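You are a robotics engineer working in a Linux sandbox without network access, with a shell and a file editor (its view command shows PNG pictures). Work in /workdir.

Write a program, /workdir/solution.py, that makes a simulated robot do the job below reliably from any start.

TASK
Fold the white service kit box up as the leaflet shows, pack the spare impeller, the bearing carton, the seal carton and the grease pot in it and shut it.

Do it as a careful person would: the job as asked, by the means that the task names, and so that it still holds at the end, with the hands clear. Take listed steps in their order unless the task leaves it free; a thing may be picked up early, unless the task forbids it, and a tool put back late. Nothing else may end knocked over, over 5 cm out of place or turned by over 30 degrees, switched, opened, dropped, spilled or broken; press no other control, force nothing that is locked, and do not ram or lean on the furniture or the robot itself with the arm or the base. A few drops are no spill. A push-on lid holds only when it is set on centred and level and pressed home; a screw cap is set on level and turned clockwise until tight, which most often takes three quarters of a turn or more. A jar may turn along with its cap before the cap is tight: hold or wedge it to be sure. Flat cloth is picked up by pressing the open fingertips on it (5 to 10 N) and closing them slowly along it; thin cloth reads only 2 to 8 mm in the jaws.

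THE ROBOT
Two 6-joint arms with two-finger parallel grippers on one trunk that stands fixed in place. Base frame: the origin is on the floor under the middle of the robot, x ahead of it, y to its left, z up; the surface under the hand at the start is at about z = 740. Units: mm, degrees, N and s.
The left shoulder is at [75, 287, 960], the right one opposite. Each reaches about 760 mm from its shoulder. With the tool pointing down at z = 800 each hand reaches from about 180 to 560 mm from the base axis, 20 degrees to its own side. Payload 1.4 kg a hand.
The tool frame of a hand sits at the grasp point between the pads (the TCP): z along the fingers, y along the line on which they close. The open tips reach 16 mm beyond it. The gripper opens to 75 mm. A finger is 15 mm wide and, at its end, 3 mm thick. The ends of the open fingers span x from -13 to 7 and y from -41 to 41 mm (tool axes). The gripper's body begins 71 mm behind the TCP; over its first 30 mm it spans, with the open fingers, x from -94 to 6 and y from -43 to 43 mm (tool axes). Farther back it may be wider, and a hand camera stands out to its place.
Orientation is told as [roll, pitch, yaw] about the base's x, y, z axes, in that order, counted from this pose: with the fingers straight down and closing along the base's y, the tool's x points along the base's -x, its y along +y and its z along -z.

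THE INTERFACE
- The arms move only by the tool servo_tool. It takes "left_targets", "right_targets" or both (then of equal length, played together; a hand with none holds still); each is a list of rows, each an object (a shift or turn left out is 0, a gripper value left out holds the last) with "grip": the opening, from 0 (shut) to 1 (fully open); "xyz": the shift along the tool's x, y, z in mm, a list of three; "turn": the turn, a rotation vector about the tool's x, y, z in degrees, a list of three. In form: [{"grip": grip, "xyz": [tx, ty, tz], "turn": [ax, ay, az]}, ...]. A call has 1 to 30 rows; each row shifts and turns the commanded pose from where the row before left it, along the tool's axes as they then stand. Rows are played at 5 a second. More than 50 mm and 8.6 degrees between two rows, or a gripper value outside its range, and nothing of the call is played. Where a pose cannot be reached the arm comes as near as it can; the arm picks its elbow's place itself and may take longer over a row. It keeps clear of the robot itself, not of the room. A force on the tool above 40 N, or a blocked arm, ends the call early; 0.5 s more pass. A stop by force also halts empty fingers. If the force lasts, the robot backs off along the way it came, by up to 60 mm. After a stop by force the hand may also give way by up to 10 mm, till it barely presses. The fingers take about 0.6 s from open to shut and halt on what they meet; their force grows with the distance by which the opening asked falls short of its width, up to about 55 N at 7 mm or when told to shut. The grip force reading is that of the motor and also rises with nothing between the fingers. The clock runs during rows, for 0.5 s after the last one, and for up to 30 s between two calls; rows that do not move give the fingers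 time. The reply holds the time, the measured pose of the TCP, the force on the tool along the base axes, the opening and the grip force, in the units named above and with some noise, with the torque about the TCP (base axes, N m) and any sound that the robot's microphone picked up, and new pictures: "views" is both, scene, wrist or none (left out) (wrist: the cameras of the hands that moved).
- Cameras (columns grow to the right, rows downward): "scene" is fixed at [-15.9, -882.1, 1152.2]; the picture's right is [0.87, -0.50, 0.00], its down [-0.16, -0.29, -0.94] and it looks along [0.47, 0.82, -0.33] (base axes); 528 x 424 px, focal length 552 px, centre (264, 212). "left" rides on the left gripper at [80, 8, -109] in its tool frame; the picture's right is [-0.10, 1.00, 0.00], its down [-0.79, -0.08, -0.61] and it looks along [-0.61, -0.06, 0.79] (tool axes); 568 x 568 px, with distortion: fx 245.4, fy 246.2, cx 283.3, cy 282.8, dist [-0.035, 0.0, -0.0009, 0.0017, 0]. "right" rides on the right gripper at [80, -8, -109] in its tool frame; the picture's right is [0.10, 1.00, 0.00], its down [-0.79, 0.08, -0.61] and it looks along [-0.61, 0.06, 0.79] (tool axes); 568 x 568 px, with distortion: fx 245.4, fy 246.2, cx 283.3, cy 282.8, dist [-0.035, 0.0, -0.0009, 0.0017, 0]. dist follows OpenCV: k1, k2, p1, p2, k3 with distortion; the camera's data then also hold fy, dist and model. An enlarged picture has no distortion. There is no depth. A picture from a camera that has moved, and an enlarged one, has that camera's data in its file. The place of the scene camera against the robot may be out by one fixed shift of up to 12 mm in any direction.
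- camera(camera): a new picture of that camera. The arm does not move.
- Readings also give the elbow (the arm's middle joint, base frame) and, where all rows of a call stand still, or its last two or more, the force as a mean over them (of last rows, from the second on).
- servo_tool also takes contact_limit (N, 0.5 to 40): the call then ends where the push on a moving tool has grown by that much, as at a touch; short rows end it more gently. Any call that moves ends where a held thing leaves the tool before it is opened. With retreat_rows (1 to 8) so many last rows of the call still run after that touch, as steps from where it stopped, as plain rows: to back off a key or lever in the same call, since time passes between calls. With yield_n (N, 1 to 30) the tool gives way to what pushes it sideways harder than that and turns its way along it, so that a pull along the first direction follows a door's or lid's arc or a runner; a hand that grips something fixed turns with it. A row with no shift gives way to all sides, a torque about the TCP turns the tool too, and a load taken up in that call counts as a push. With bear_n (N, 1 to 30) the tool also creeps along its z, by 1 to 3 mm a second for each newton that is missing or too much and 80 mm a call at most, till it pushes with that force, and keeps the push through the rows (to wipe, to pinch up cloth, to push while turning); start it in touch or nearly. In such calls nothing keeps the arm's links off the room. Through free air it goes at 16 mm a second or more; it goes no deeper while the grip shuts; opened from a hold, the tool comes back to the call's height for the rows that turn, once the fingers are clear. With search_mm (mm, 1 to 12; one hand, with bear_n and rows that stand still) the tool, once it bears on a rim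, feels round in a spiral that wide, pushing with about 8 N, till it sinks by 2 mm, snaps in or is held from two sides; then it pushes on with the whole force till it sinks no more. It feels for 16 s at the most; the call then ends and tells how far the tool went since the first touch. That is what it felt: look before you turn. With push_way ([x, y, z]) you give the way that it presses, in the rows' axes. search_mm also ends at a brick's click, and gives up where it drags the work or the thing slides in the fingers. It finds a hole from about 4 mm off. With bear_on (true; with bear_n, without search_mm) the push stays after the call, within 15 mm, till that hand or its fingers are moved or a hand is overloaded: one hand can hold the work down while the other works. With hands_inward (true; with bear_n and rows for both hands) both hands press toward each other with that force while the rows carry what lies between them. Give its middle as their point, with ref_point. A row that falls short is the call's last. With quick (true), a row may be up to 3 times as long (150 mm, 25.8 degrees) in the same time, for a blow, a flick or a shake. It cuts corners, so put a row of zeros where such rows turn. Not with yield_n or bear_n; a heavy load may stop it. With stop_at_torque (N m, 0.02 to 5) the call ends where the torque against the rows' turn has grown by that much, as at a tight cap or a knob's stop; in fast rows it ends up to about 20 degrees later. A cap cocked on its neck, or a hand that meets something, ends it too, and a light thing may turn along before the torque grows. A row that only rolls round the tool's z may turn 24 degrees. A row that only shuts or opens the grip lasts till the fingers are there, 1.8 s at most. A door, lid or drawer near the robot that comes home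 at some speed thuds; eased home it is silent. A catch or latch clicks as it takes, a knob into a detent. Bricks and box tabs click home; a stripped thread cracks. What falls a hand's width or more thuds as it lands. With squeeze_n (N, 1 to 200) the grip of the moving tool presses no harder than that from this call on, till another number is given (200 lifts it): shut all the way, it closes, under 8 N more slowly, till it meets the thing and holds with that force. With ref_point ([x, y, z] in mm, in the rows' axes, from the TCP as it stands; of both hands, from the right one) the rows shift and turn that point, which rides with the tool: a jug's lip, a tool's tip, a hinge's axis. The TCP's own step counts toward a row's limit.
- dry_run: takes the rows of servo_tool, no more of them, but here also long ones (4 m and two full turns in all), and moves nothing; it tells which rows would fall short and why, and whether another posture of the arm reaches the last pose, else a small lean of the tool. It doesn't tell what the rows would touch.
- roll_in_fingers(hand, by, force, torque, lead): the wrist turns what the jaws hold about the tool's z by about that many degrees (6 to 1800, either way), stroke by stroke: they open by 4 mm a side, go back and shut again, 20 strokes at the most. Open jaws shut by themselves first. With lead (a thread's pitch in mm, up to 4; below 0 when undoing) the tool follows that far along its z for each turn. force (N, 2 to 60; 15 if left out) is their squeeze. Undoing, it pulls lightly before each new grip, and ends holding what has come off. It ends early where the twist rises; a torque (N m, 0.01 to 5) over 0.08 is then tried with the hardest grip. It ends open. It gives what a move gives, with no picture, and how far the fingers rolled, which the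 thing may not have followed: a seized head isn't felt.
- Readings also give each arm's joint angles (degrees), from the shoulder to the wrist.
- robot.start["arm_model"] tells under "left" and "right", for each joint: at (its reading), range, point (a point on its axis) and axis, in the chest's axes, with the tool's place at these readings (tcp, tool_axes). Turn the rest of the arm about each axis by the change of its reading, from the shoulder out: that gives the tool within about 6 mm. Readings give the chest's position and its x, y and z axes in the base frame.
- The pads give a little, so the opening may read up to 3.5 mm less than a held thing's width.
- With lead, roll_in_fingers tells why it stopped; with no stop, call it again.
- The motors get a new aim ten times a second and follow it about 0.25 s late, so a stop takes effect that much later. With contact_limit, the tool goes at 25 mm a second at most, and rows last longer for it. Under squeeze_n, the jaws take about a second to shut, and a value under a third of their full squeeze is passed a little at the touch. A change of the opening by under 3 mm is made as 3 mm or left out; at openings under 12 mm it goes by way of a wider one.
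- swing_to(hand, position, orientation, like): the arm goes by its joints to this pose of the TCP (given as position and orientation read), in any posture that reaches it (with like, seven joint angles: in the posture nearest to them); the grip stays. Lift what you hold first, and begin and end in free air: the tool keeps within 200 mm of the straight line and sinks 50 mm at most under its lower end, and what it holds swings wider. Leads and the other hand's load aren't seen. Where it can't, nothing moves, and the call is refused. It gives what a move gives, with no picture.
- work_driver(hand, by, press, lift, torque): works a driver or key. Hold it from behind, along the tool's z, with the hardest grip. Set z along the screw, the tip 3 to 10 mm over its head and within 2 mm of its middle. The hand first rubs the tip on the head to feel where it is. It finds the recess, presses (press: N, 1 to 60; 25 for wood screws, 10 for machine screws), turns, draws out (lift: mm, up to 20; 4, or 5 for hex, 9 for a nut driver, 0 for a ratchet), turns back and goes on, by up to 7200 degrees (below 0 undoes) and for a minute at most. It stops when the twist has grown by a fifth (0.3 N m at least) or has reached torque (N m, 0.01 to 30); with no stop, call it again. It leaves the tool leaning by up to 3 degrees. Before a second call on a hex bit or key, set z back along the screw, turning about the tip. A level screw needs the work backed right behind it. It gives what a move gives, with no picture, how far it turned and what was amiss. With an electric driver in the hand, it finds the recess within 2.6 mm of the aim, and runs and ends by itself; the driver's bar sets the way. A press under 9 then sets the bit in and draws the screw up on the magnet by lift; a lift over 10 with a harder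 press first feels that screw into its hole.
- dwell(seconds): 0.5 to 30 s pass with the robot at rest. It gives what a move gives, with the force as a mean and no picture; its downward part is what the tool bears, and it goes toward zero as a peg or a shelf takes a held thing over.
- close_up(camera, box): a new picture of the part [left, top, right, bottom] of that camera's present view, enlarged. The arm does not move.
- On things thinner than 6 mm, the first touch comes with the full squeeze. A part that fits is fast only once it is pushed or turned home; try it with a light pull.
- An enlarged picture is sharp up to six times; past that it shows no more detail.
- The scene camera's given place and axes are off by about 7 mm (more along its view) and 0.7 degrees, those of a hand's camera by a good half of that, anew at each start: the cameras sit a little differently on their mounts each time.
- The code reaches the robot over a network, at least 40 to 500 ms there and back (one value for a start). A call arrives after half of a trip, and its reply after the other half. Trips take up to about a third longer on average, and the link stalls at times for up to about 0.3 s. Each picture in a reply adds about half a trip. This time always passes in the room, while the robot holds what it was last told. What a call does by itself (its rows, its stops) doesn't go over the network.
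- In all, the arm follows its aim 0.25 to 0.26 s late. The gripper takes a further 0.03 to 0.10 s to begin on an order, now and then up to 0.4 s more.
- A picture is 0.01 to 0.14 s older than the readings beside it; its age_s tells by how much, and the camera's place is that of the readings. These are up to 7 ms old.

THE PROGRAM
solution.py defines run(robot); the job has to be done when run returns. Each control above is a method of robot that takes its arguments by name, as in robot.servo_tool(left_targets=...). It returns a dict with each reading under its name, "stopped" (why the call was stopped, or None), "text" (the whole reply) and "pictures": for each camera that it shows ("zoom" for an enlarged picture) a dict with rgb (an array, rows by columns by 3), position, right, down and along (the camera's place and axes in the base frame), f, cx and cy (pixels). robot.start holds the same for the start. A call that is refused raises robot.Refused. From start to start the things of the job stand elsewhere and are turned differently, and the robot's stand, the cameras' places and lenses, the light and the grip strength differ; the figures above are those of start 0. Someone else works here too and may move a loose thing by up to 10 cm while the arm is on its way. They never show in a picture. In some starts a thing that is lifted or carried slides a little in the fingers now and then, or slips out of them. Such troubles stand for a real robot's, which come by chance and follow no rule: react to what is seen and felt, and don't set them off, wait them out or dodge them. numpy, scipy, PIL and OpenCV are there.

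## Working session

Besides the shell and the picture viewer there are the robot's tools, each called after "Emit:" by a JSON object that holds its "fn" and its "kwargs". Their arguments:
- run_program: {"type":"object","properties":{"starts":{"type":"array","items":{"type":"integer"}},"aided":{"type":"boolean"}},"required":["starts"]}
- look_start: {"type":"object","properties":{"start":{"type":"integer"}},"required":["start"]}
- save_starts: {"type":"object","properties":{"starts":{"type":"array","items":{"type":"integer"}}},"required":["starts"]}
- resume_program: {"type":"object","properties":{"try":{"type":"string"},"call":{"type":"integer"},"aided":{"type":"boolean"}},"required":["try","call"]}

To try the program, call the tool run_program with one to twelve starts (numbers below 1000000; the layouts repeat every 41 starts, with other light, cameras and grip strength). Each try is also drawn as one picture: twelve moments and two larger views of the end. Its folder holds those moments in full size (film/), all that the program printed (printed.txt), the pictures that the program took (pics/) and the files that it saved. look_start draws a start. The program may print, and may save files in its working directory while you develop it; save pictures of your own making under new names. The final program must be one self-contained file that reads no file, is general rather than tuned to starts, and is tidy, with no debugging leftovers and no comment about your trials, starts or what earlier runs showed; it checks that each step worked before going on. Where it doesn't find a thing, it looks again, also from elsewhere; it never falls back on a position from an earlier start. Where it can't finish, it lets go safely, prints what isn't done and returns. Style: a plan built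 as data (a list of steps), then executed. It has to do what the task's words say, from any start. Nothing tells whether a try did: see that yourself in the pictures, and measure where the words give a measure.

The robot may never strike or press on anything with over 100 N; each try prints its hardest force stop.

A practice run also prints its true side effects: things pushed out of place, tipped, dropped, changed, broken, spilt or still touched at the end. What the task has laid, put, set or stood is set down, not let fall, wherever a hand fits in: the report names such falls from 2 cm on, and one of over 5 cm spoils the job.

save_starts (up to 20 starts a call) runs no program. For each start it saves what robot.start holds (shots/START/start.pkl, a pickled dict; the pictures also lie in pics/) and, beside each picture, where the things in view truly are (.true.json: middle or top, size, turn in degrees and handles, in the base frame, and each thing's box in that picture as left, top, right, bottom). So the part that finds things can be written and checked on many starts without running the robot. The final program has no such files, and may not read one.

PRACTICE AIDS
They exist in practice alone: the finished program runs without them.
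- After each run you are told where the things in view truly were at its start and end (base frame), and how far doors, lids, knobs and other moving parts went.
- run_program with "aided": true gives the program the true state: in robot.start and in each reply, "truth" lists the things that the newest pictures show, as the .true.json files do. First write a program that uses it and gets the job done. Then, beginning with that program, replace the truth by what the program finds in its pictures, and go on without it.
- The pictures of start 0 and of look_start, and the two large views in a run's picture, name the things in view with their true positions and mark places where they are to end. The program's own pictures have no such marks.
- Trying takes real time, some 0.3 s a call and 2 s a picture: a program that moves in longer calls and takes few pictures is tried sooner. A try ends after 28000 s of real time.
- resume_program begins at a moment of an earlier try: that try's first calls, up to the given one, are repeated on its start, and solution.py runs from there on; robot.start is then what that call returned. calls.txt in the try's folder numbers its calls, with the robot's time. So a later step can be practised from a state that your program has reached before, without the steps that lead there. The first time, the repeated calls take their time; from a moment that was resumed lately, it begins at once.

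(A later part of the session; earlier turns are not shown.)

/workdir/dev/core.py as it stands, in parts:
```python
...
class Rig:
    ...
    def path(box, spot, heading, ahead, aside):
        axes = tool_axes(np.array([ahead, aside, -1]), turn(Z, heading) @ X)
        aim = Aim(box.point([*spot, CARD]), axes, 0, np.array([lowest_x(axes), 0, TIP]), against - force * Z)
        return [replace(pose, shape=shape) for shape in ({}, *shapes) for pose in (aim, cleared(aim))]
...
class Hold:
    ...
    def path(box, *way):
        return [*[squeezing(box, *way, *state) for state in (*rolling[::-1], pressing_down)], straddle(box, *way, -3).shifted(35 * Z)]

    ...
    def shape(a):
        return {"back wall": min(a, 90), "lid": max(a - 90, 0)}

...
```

```bash
cd /workdir; cmp solution.py dev/sol_104.py && echo same; wc -l solution.py; ls runs | grep '^104' ; ls runs/104_start92 runs/104_start92/film; ls runs/104_start92/pics | grep png | tail -30
```

```text
same
2524 solution.py
104_start100
104_start101
104_start102
104_start91
104_start92
104_start93
104_start94
104_start95
104_start96
104_start97
104_start98
104_start99
runs/104_start92:
calls.txt
film
film.png
pics
printed.txt
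solution.py

runs/104_start92/film:
00_0s.png
01_64s.png
02_112s.png
03_166s.png
04_269s.png
05_389s.png
06_587s.png
07_771s.png
08_917s.png
09_1051s.png
10_1209s.png
11_1397s.png
602_zoom.png
604_zoom.png
612_left.png
618_zoom.png
620_zoom.png
621_zoom.png
624_zoom.png
632_left.png
638_zoom.png
640_zoom.png
641_zoom.png
643_zoom.png
651_right.png
658_zoom.png
660_zoom.png
661_zoom.png
663_zoom.png
672_right.png
678_zoom.png
680_zoom.png
681_zoom.png
683_right.png
688_right.png
719_zoom.png
720_zoom.png
721_left.png
722_right.png
723_scene.png
724_zoom.png
725_zoom.png
```

```bash
cd /workdir; cat dev/mont.py; for s in 92 93 98 99 101; do echo "== $s"; cat runs/104_start$s/printed.txt | cut -c1-200 | tail -40; done
```

```text
import sys,glob,cv2,numpy as np
run=sys.argv[1]; size=int(sys.argv[2]); cols=int(sys.argv[3]); ims=[]
for n in sys.argv[4:]:
    for f in sorted(glob.glob(f'/workdir/runs/{run}/pics/{int(n):03d}_*.png')):
        im=cv2.imread(f); s=size/max(im.shape[:2]); im=cv2.resize(im,None,fx=s,fy=s,interpolation=cv2.INTER_AREA)
        o=np.zeros((size,size,3),np.uint8); o[:im.shape[0],:im.shape[1]]=im; cv2.putText(o,f.split('/')[-1][:-4],(3,14),0,.5,(0,255,255),1); ims.append(o)
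while len(ims)%cols: ims.append(ims[0]*0)
cv2.imwrite('/tmp/m.png',np.vstack([np.hstack(ims[i:i+cols]) for i in range(0,len(ims),cols)]))
== 92
The box is folded, packed and shut.
== 93
lift the right side: stopped in row 5 (right hand): the held thing left the tool; the commanded pose is now the measured one
The box is folded, packed and shut.
== 98
lift the right side: stopped in row 6 (right hand): the held thing left the tool; the commanded pose is now the measured one
pack the seal carton: stopped in row 6 (right hand): the held thing left the tool; the commanded pose is now the measured one
The box is folded, packed and shut.
== 99
The box is folded, packed and shut.
== 101
fold the back wall up: the box is not where it was
pack the seal carton: the right arm can't reach [ 599. -404.  780.]
The box is folded, packed and shut.
```

```bash
cd /workdir; for s in 91 92 93 94 95 96 97 98 99 100 101 102; do echo "== $s: $(ls runs/104_start$s/pics | grep png | sort -n | tail -16 | tr '\n' ' ')"; done; python3 dev/mont.py 104_start92 330 4 672 678 680 681 683 688 719 720 721 722 723 724
```

```text
== 91: 671_zoom.png 672_zoom.png 673_left.png 674_right.png 675_scene.png 676_zoom.png 677_zoom.png 679_zoom.png 687_right.png 693_zoom.png 695_zoom.png 696_zoom.png 698_right.png 703_right.png 737_zoom.png 738_zoom.png 
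== 92: 660_zoom.png 661_zoom.png 663_zoom.png 672_right.png 678_zoom.png 680_zoom.png 681_zoom.png 683_right.png 688_right.png 719_zoom.png 720_zoom.png 721_left.png 722_right.png 723_scene.png 724_zoom.png 725_zoom.png 
== 93: 744_zoom.png 747_zoom.png 748_zoom.png 750_zoom.png 752_left.png 753_right.png 754_scene.png 756_zoom.png 764_right.png 770_zoom.png 773_zoom.png 774_zoom.png 776_right.png 781_right.png 812_zoom.png 813_zoom.png 
== 94: 644_zoom.png 646_zoom.png 647_zoom.png 649_zoom.png 662_zoom.png 664_zoom.png 665_zoom.png 668_zoom.png 677_right.png 683_zoom.png 685_zoom.png 686_zoom.png 688_right.png 693_right.png 724_zoom.png 725_zoom.png 
== 95: 684_zoom.png 687_zoom.png 688_zoom.png 690_zoom.png 703_zoom.png 705_zoom.png 706_zoom.png 708_zoom.png 717_right.png 723_zoom.png 727_zoom.png 728_zoom.png 730_right.png 735_right.png 765_zoom.png 766_zoom.png 
== 96: 674_zoom.png 675_zoom.png 677_zoom.png 685_right.png 691_zoom.png 694_zoom.png 695_zoom.png 697_zoom.png 707_right.png 713_zoom.png 716_zoom.png 717_zoom.png 719_right.png 724_right.png 758_zoom.png 759_zoom.png 
== 97: 731_zoom.png 732_zoom.png 734_zoom.png 744_right.png 750_zoom.png 752_zoom.png 753_zoom.png 755_zoom.png 764_right.png 770_zoom.png 773_zoom.png 774_zoom.png 776_right.png 781_right.png 811_zoom.png 812_zoom.png 
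== 98: 669_zoom.png 670_zoom.png 672_zoom.png 680_right.png 687_zoom.png 689_zoom.png 690_zoom.png 692_zoom.png 701_right.png 707_zoom.png 709_zoom.png 710_zoom.png 712_right.png 717_right.png 751_zoom.png 752_zoom.png 
== 99: 670_zoom.png 671_zoom.png 673_zoom.png 683_right.png 689_zoom.png 691_zoom.png 692_zoom.png 694_right.png 699_right.png 730_zoom.png 731_zoom.png 732_left.png 733_right.png 734_scene.png 735_zoom.png 736_zoom.png 
== 100: 678_zoom.png 680_zoom.png 688_right.png 694_zoom.png 696_zoom.png 697_zoom.png 699_zoom.png 701_zoom.png 711_right.png 717_zoom.png 719_zoom.png 720_zoom.png 722_right.png 727_right.png 761_zoom.png 762_zoom.png 
== 101: 685_zoom.png 686_zoom.png 688_zoom.png 698_right.png 704_zoom.png 707_zoom.png 708_zoom.png 710_right.png 715_right.png 746_zoom.png 747_zoom.png 748_left.png 749_right.png 750_scene.png 751_zoom.png 752_zoom.png 
== 102: 675_zoom.png 676_zoom.png 678_zoom.png 688_right.png 694_zoom.png 696_zoom.png 697_zoom.png 699_zoom.png 708_right.png 714_zoom.png 716_zoom.png 717_zoom.png 719_right.png 725_right.png 755_zoom.png 756_zoom.png 
```

View /tmp/m.png

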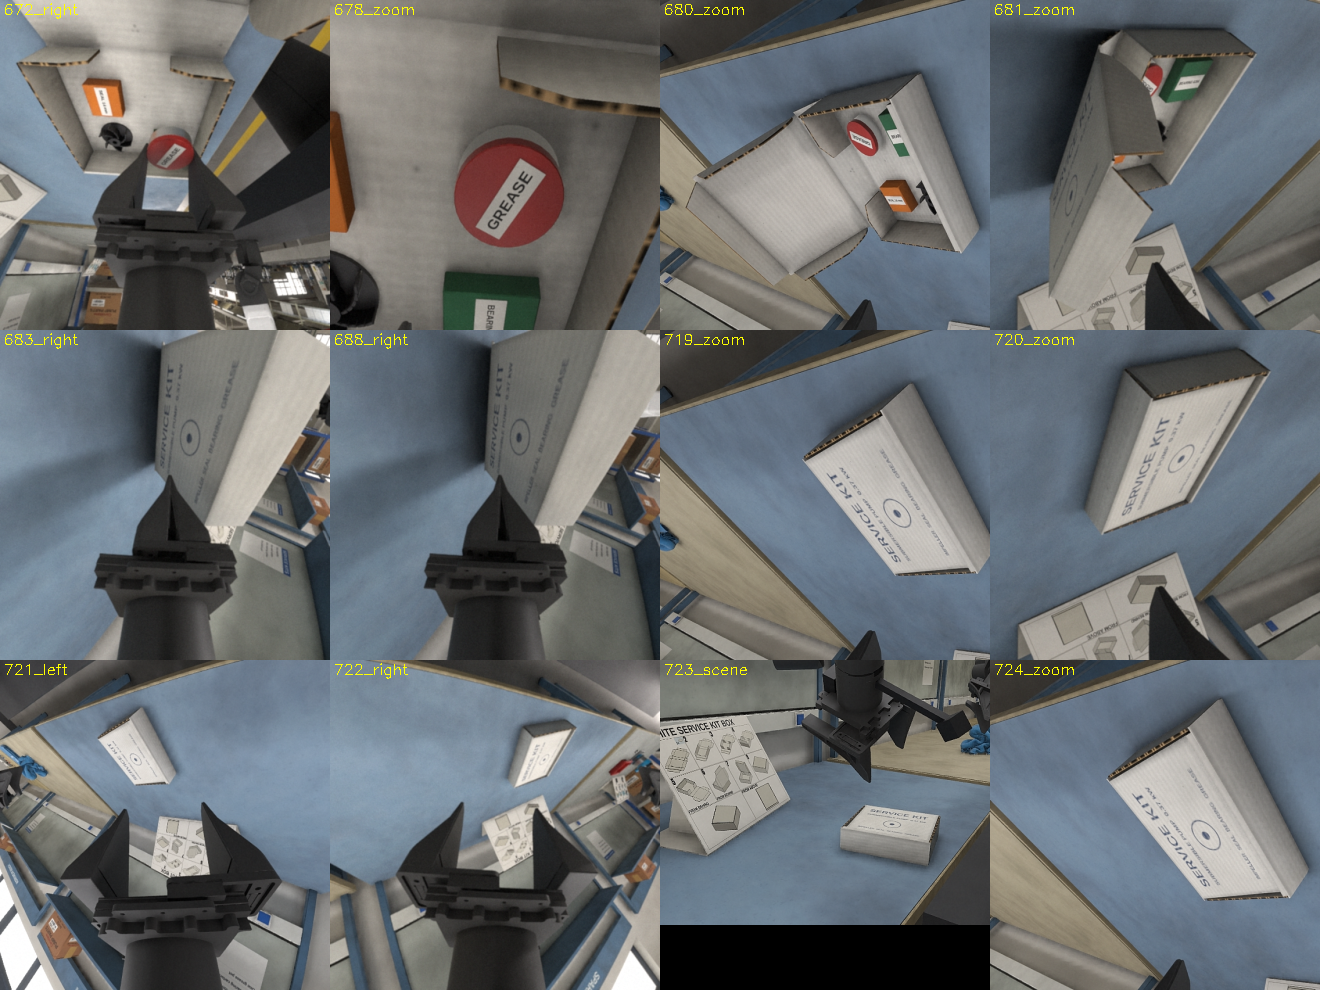

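```bash
cd /workdir; cat > /tmp/m2.py <<'E'
import sys,glob,cv2,numpy as np,os
size=330; ims=[]
for s in sys.argv[2:]:
    fs=sorted(glob.glob(f'/workdir/runs/104_start{s}/pics/*.png'),key=lambda f:int(os.path.basename(f).split('_')[0]))
    names=[os.path.basename(f)[:-4] for f in fs]
    # last pair of consecutive right pictures
    idx=max(i for i in range(len(fs)-1) if names[i].endswith('right') and names[i+1].endswith('right'))
    pick=[idx-2,idx-1,idx+2,idx+3]
    for i in pick:
        im=cv2.imread(fs[i]); k=size/max(im.shape[:2]); im=cv2.resize(im,None,fx=k,fy=k,interpolation=cv2.INTER_AREA)
        o=np.zeros((size,size,3),np.uint8); o[:im.shape[0],:im.shape[1]]=im; cv2.putText(o,f'{s}: '+names[i],(3,14),0,.5,(0,255,255),1); ims.append(o)
cv2.imwrite(sys.argv[1],np.vstack([np.hstack(ims[i:i+4]) for i in range(0,len(ims),4)]))
E
python3 /tmp/m2.py /tmp/a.png 91 93 94 95; python3 /tmp/m2.py /tmp/b.png 96 97 98 99; python3 /tmp/m2.py /tmp/c.png 100 101 102
```

```text
(no output)
```

View /tmp/a.png

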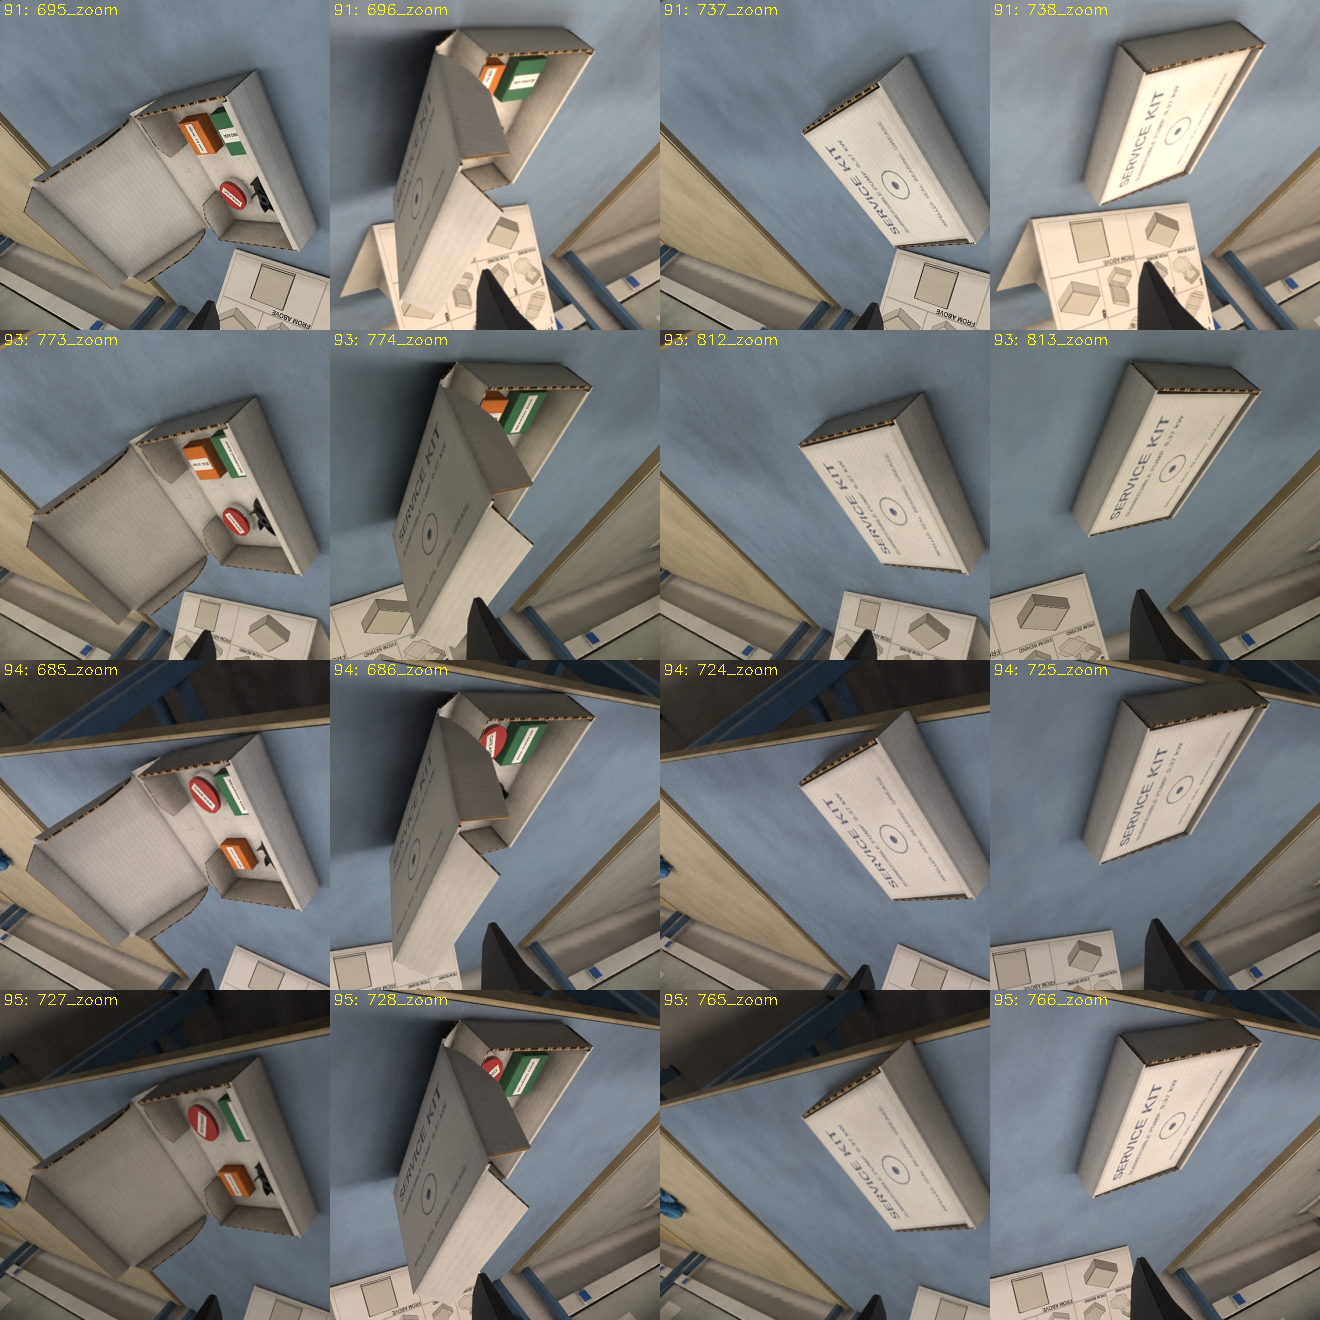

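View /tmp/b.png

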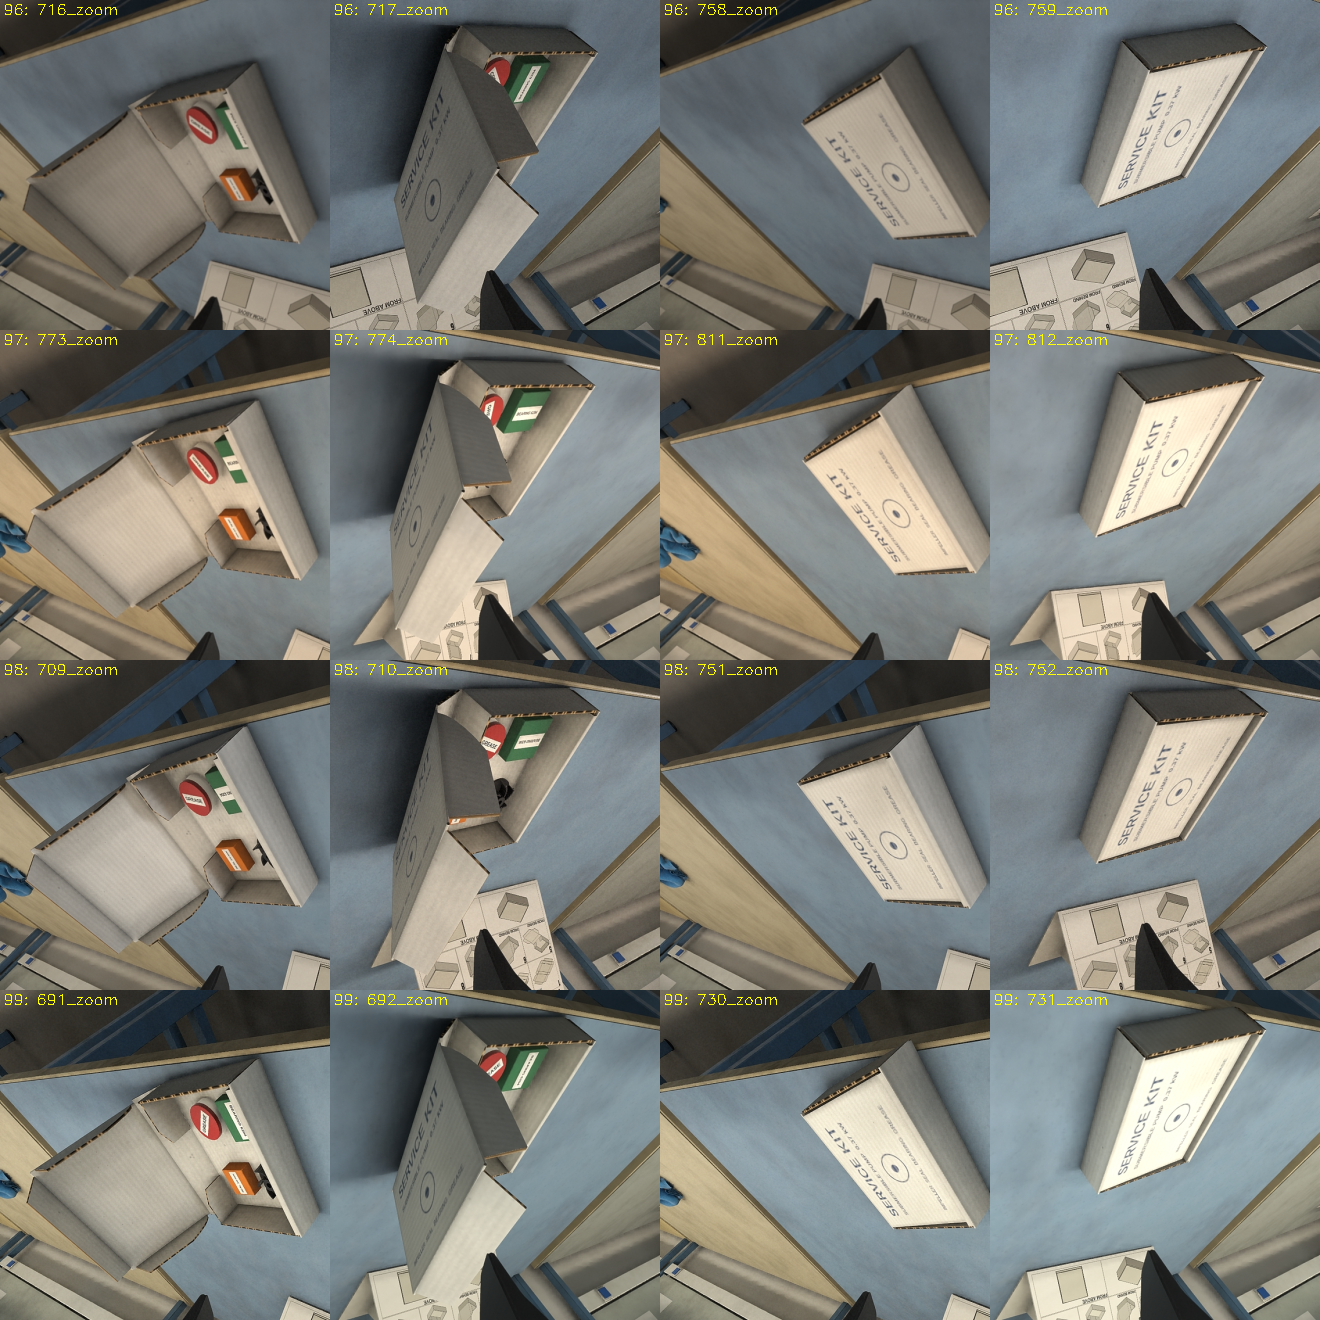

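View /tmp/c.png

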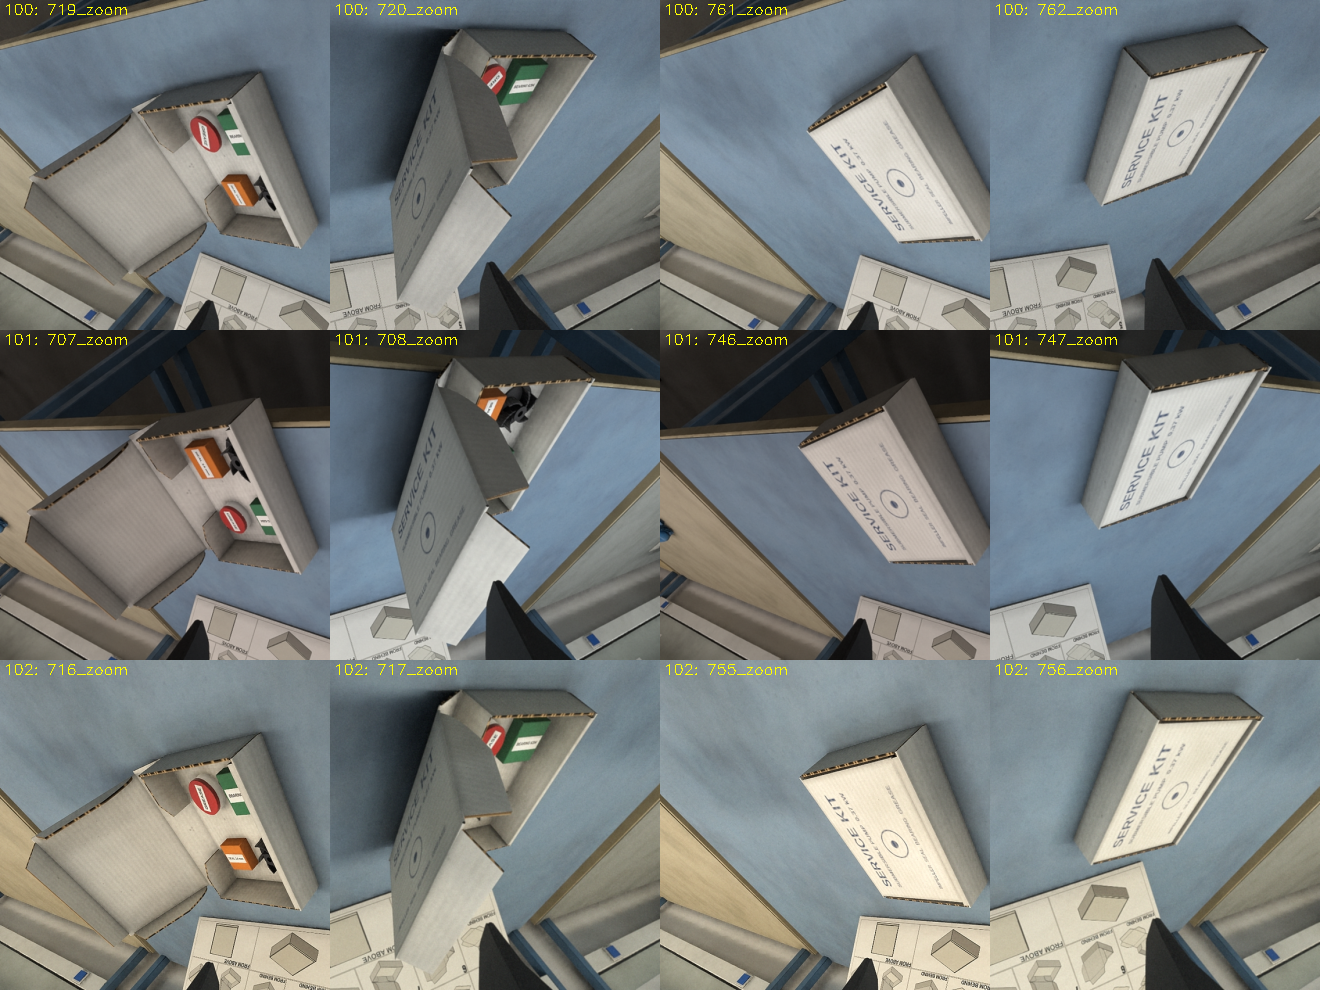

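```bash
cd /workdir; for s in 93 98 102; do echo "== $s"; grep -n -i -B7 -A3 "left the tool" runs/104_start$s/calls.txt | cut -c1-210; done; head -5 runs/104_start93/calls.txt | cut -c1-200; grep -n -i "lift the\b\|set_aside\|def clear\|def lift" solution.py | head -20; python3 dev/mont.py 104_start101 560 2 748 749 750 752
```

```text
== 93
== 98
== 102
1 13.6 s servo_tool
2 13.8 s close_up
3 14.2 s camera
4 18.3 s servo_tool
5 18.6 s close_up
426:    def clearances(self, points, radii, ignored):
1247:        def clear(a, b):
1453:def cleared(aim):
1500:def lift_edge(rig, name, span=64):
1886:        """Lift the tabs over the base to their slots, then draw the inner wall down."""
2235:def set_aside(rig, item, places):
2282:    for fetch in (partial(set_aside, places=[box.place]), rake):
2332:    plan = [Step(f"lift the {near_side}", lift_edge, (near_side,), roomy, {near_side: 9}, at_least((near_side, 6.5)), tries=12),
2334:            Step(f"lift the {far_side}", tip_up, (far_side, 42), close, {far_side: 18}, at_least((far_side, 6.5))),
2340:        Step("lift the front wall", raise_edge, ("front wall", 50, "inner wall", 7), middle,
2344:        Step("lift the back wall", tip_up, ("back wall", 58), turned, {"back wall": 22, "lid": 0}, at_least(("back wall", 12))),
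2428:            set_aside(rig, item, places)
```

View /tmp/m.png

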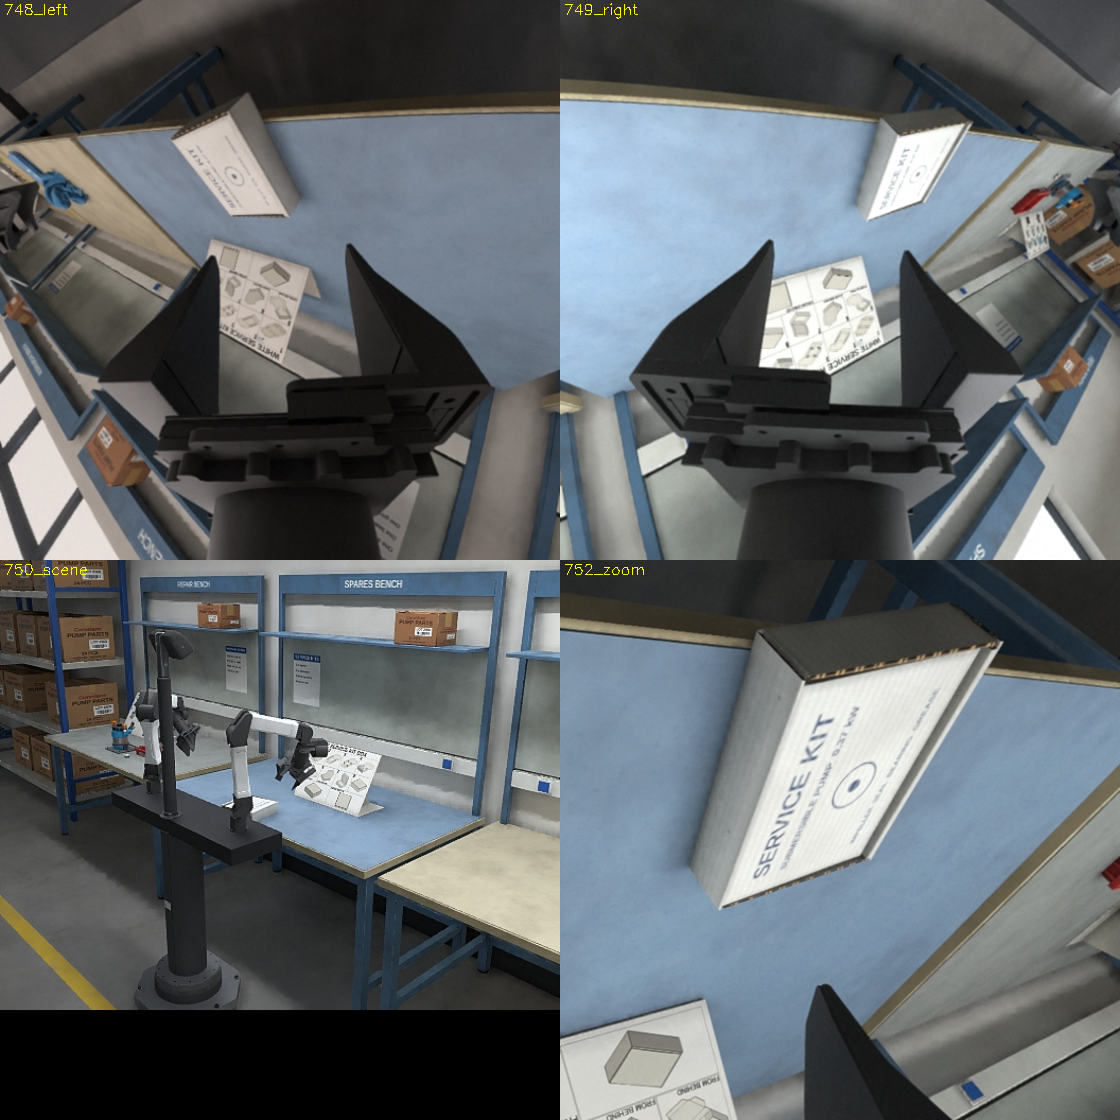

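```bash
cd /workdir; sed -n 2232,2262p solution.py; sed -n 2405,2475p solution.py; for s in 93 98; do echo "== $s"; ls runs/104_start$s/pics | grep png | sort -n | head -70 | tr '\n' ' '; echo; done
```

```text
    sight_item(rig, hand, item)


def set_aside(rig, item, places):
    """Put an item on a bare spot that the box, at any of these places, leaves free."""
    spots = rig.bench.spots
    others = [thing.distances(spots) - 75 for thing in rig.items if thing is not item and thing.place is not None]
    free = np.min([Box(place, rig.box.angles).distances(spots).min(0) - 115 for place in places] + others, 0) > 0
    spots = spots[free & (abs(spots[:, 1]) > 380) & (spots[:, 1] * item.place[1] > 0)]
    spots = spots[np.argsort(norm(abs(spots[:, :2]) - [380, 450]))[:4]]
    shift_item(rig, item, list(map(tuple, spots)), range(-90, 91, 30), (-18, 0, 15, 30, 45))


def rake(rig, item, distance=130):
    """Draw an item nearer that lies too far for a grip: the arm reaches out flat and the fingertips press on its top."""
    def path(box, heading, dip, roll):
        out = turn(Z, heading) @ X
        axes = tool_axes(out * cosd(dip) - Z * sind(dip), -Z) @ turn(Z, roll)
        top = Aim(item.place + item.height * Z + 5 * out, axes, 0, np.array([lowest_x(axes), 0, TIP]), -3.5 * Z - 1.2 * out, item=item)
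        drawn = top.shifted(-distance * out)
        return [top.eased().shifted(40 * Z - 30 * out), top, drawn, drawn.eased().shifted(50 * Z)]

    hand, way = rig.choose(path, product(range(-30, 31, 10), (20, 27, 35), (-90, -75, -60, 60, 75, 90)))
    rig.approach(hand, path(rig.box, *way)[0])
    if sight_item(rig, hand, item) is None:
        raise Trouble(f"the {item.name} can't be made out")
    _, top, drawn, clear = path(rig.box, *way)
    rig.land({hand: top})
    start = rig.where(hand)
    rig.go(hand, drawn, step=8, rest=2)
    item.place = item.place + (rig.where(hand) - start) * [1, 1, 0]
        if best[0] > max(AMPLE - k / 15, rig.spare):
            break
    return best


def lies_well(rig, step, margin, goal, moves):
    """Whether the box is near enough to the goal found for a step; the more moves it has had, the less is asked."""
    off = off_stance(rig, goal)
    return off < 0.25 or (off < 0.8 + 0.3 * moves and margin_at(rig, rig.box.place, step) > min(margin, AMPLE) - 2 - moves)


def ready_for(step, rig):
    margin, goal = find_stance(rig, step)
    return goal is not None and lies_well(rig, step, margin, goal, 2 * rig.attempt)


def make_room(rig, places):
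    """Set aside the items that the box would come near at any of these places."""
    spot_items(rig, look_round(rig))
    for item in rig.items:
        if item.place is None:
            search(rig, item)
        if item.inside is None and min(Box(place, rig.box.angles).distances(item.place[None]).min() for place in places) < 75:
            set_aside(rig, item, places)


def move_box(rig, goal):
    """Bring the box toward a goal: in one go if it can be, else as far as the leaflet and the arms allow."""
    start, change = rig.box.place, change_to(rig.box, goal)
    make_room(rig, [start + change * share for share in np.linspace(0, 1, 6)])
    for part in ((1, 1, 1), (0.5, 0.5, 0.5), (1, 1, 0), (0, 0, 1), (0, 1, 0), (1, 0, 0), (0.25, 0.25, 0.25)):
        if abs(change * part / STANCE_SPREAD).max() > 0.25 and way_is_free(rig, change * part):
            for action in (carry, drag)[:1 + (rig.box.angle("back wall") < 5 and rig.box.angle("front wall") < 5)]:
                with suppress(OutOfReach):
                    return action(rig, start + change * part)
    raise Trouble("the box can't be moved to where it is needed")


def take_stance(rig, step):
    """Move the box until the step can be done where it lies."""
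    margin, goal = find_stance(rig, step)
    if goal is None:
        raise Trouble("there is no place for the box at which that can be done")
    for moves in range(6):
        if lies_well(rig, step, margin, goal, moves):
            return
        move_box(rig, goal)
        inspect(rig, dict.fromkeys(("back wall", "lid") if rig.box.angle("back wall") > 10 else ()))


def let_go(rig):
    """After trouble: take the load off the hands, set down what is held, open and draw back."""
    working = [hand for hand in HANDS if norm(rig.aim[hand].tcp - watch_post(hand).tcp) > 25]
    if working:
        with suppress(Trouble):
            rig.move({hand: [rig.here(hand)] for hand in working})
    for hand, held in list(rig.held.items()):
        with suppress(Trouble):
            if rig.opening(hand) > held.opening - 15:
                rig.travel(hand, held.shifted(40 * Z))
                set_down(rig, hand, held.p, atand(-held.axes[0, 1], held.axes[1, 1]), np.degrees(np.arcsin(-held.axes[2, 0])))
        if rig.held.pop(hand, None):
            held.item.lose()
    for hand in sorted(working, key=lambda hand: -rig.where(hand)[2]):
        loose = replace(rig.here(hand), opening=min(rig.opening(hand) + 14, FULL_OPENING), bite=0)
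        escapes = [[loose.backed(25), loose.backed(45).shifted(15 * Z)], [loose.backed(12), loose.backed(12).shifted(45 * Z)],
                   [loose.shifted(15 * Z), loose.shifted(20 * Z + 40 * unit(watch_post(hand).p - loose.p))]]
        rooms = [min(rig.margins(hand, aims, rig.box)[limit].min() for limit in ("joints", "body", "leaflet")) for aims in escapes]
        with suppress(Trouble):
            rig.go(hand, loose, rest=2, squeeze_n=200)
            rig.go(hand, *escapes[np.argmax(np.minimum(rooms, -2))])
== 93
000_left.png 000_right.png 000_scene.png 003_zoom.png 004_left.png 006_zoom.png 007_left.png 010_zoom.png 011_left.png 014_zoom.png 015_left.png 017_zoom.png 018_left.png 021_zoom.png 022_left.png 026_zoom.png 028_zoom.png 029_right.png 032_zoom.png 033_right.png 035_zoom.png 036_right.png 039_zoom.png 040_right.png 043_zoom.png 044_right.png 047_zoom.png 048_right.png 051_zoom.png 052_left.png 053_right.png 054_scene.png 055_left.png 057_right.png 058_scene.png 060_zoom.png 076_zoom.png 080_zoom.png 082_zoom.png 097_zoom.png 099_zoom.png 117_zoom.png 118_zoom.png 119_left.png 121_right.png 122_scene.png 125_left.png 133_zoom.png 134_zoom.png 136_right.png 155_zoom.png 156_zoom.png 157_left.png 159_right.png 160_scene.png 163_left.png 169_zoom.png 170_zoom.png 173_right.png 178_right.png 205_zoom.png 206_zoom.png 207_left.png 208_right.png 209_scene.png 211_left.png 217_zoom.png 218_zoom.png 221_right.png 226_right.png 
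== 98
000_left.png 000_right.png 000_scene.png 003_zoom.png 004_left.png 006_zoom.png 007_left.png 010_zoom.png 011_left.png 014_zoom.png 015_left.png 017_zoom.png 018_left.png 021_zoom.png 022_left.png 025_zoom.png 027_zoom.png 028_right.png 031_zoom.png 032_right.png 034_zoom.png 035_right.png 038_zoom.png 039_right.png 041_zoom.png 042_right.png 045_zoom.png 046_right.png 049_zoom.png 050_left.png 051_right.png 052_scene.png 053_left.png 055_right.png 056_scene.png 058_zoom.png 074_zoom.png 076_zoom.png 080_left.png 081_right.png 082_scene.png 084_zoom.png 100_zoom.png 101_zoom.png 102_left.png 103_right.png 105_scene.png 107_zoom.png 109_zoom.png 125_zoom.png 129_left.png 135_zoom.png 136_zoom.png 138_left.png 158_zoom.png 159_zoom.png 161_right.png 167_right.png 193_zoom.png 194_zoom.png 195_left.png 197_right.png 198_scene.png 200_left.png 207_zoom.png 208_zoom.png 210_right.png 215_right.png 227_zoom.png 228_zoom.png 
```

```bash
cd /workdir; python3 dev/mont.py 104_start93 260 5 55 57 60 76 80 82 97 99 117 118; cp /tmp/m.png /tmp/a.png; python3 dev/mont.py 104_start98 260 5 53 55 58 74 76 81 84 100 101 103; python3 -c "
import cv2,numpy as np
cv2.imwrite('/tmp/m.png',np.vstack([cv2.imread('/tmp/a.png'),cv2.imread('/tmp/m.png')]))"; sed -n 58,100p runs/104_start93/calls.txt | tr '\n' ';'; echo; sed -n 56,103p runs/104_start98/calls.txt | tr '\n' ';'
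```

```text
58 120.4 s servo_tool;59 122.2 s servo_tool;60 123.9 s servo_tool;61 124.2 s close_up;62 131.5 s servo_tool;63 132.8 s servo_tool;64 133.1 s close_up;65 135.1 s servo_tool;66 135.4 s close_up;67 137.0 s servo_tool;68 138.9 s servo_tool;69 140.1 s servo_tool;70 143.8 s servo_tool;71 145.6 s servo_tool;72 150.0 s servo_tool;73 151.7 s servo_tool;74 153.5 s servo_tool;75 154.7 s servo_tool;76 156.5 s servo_tool;77 158.2 s servo_tool;78 158.4 s close_up;79 163.9 s servo_tool;80 164.1 s close_up;81 165.7 s servo_tool;82 167.7 s servo_tool;83 168.8 s servo_tool;84 173.0 s servo_tool;85 174.8 s servo_tool;86 176.2 s servo_tool;87 177.6 s servo_tool;88 179.8 s servo_tool;89 181.2 s servo_tool;90 183.3 s servo_tool;91 184.3 s swing_to;92 188.1 s servo_tool;93 189.0 s swing_to;94 194.4 s servo_tool;95 194.7 s close_up;96 195.1 s close_up;97 198.8 s camera;98 199.2 s camera;99 199.6 s camera;100 204.9 s servo_tool;
56 122.3 s servo_tool;57 123.5 s servo_tool;58 125.6 s servo_tool;59 127.4 s servo_tool;60 127.7 s close_up;61 131.7 s servo_tool;62 132.0 s close_up;63 136.1 s servo_tool;64 139.6 s servo_tool;65 139.9 s camera;66 140.3 s camera;67 140.7 s camera;68 145.1 s servo_tool;69 145.4 s close_up;70 147.2 s servo_tool;71 149.2 s servo_tool;72 150.3 s servo_tool;73 154.5 s servo_tool;74 157.1 s servo_tool;75 158.5 s servo_tool;76 159.9 s servo_tool;77 162.3 s servo_tool;78 163.2 s swing_to;79 164.4 s servo_tool;80 165.4 s swing_to;81 169.3 s servo_tool;82 169.6 s close_up;83 170.1 s close_up;84 173.8 s camera;85 174.2 s camera;86 174.6 s camera;87 178.9 s servo_tool;88 179.1 s close_up;89 180.7 s servo_tool;90 181.0 s close_up;91 182.8 s servo_tool;92 184.9 s servo_tool;93 186.0 s servo_tool;94 190.2 s servo_tool;95 192.2 s servo_tool;96 199.2 s servo_tool;97 202.6 s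 servo_tool;98 204.3 s servo_tool;99 206.1 s servo_tool;100 207.3 s servo_tool;101 209.1 s servo_tool;102 210.8 s servo_tool;103 211.1 s close_up;
```

View /tmp/m.png

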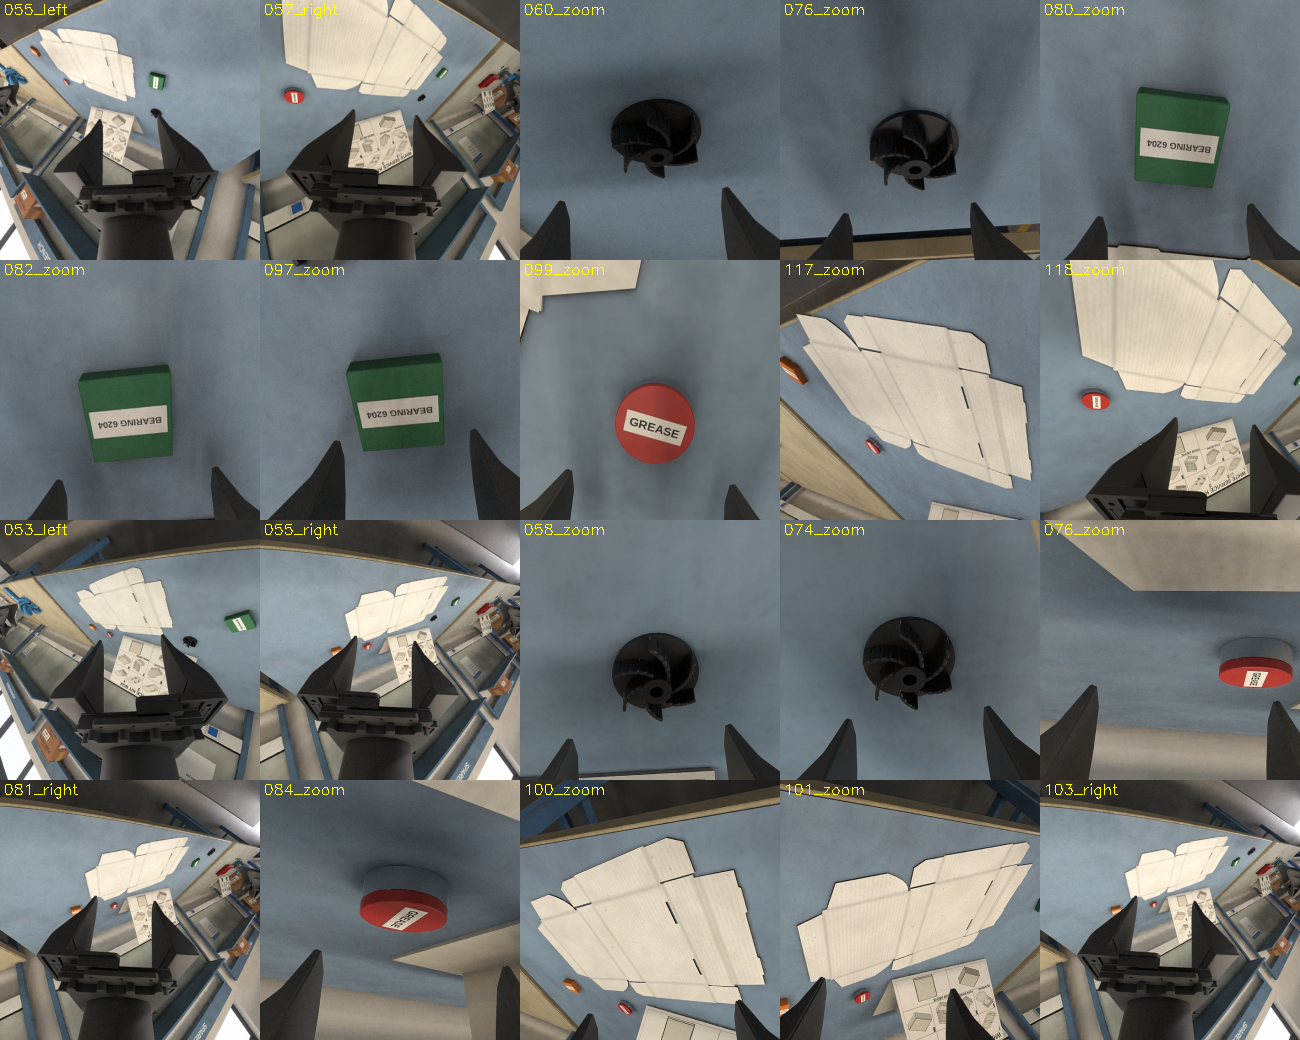

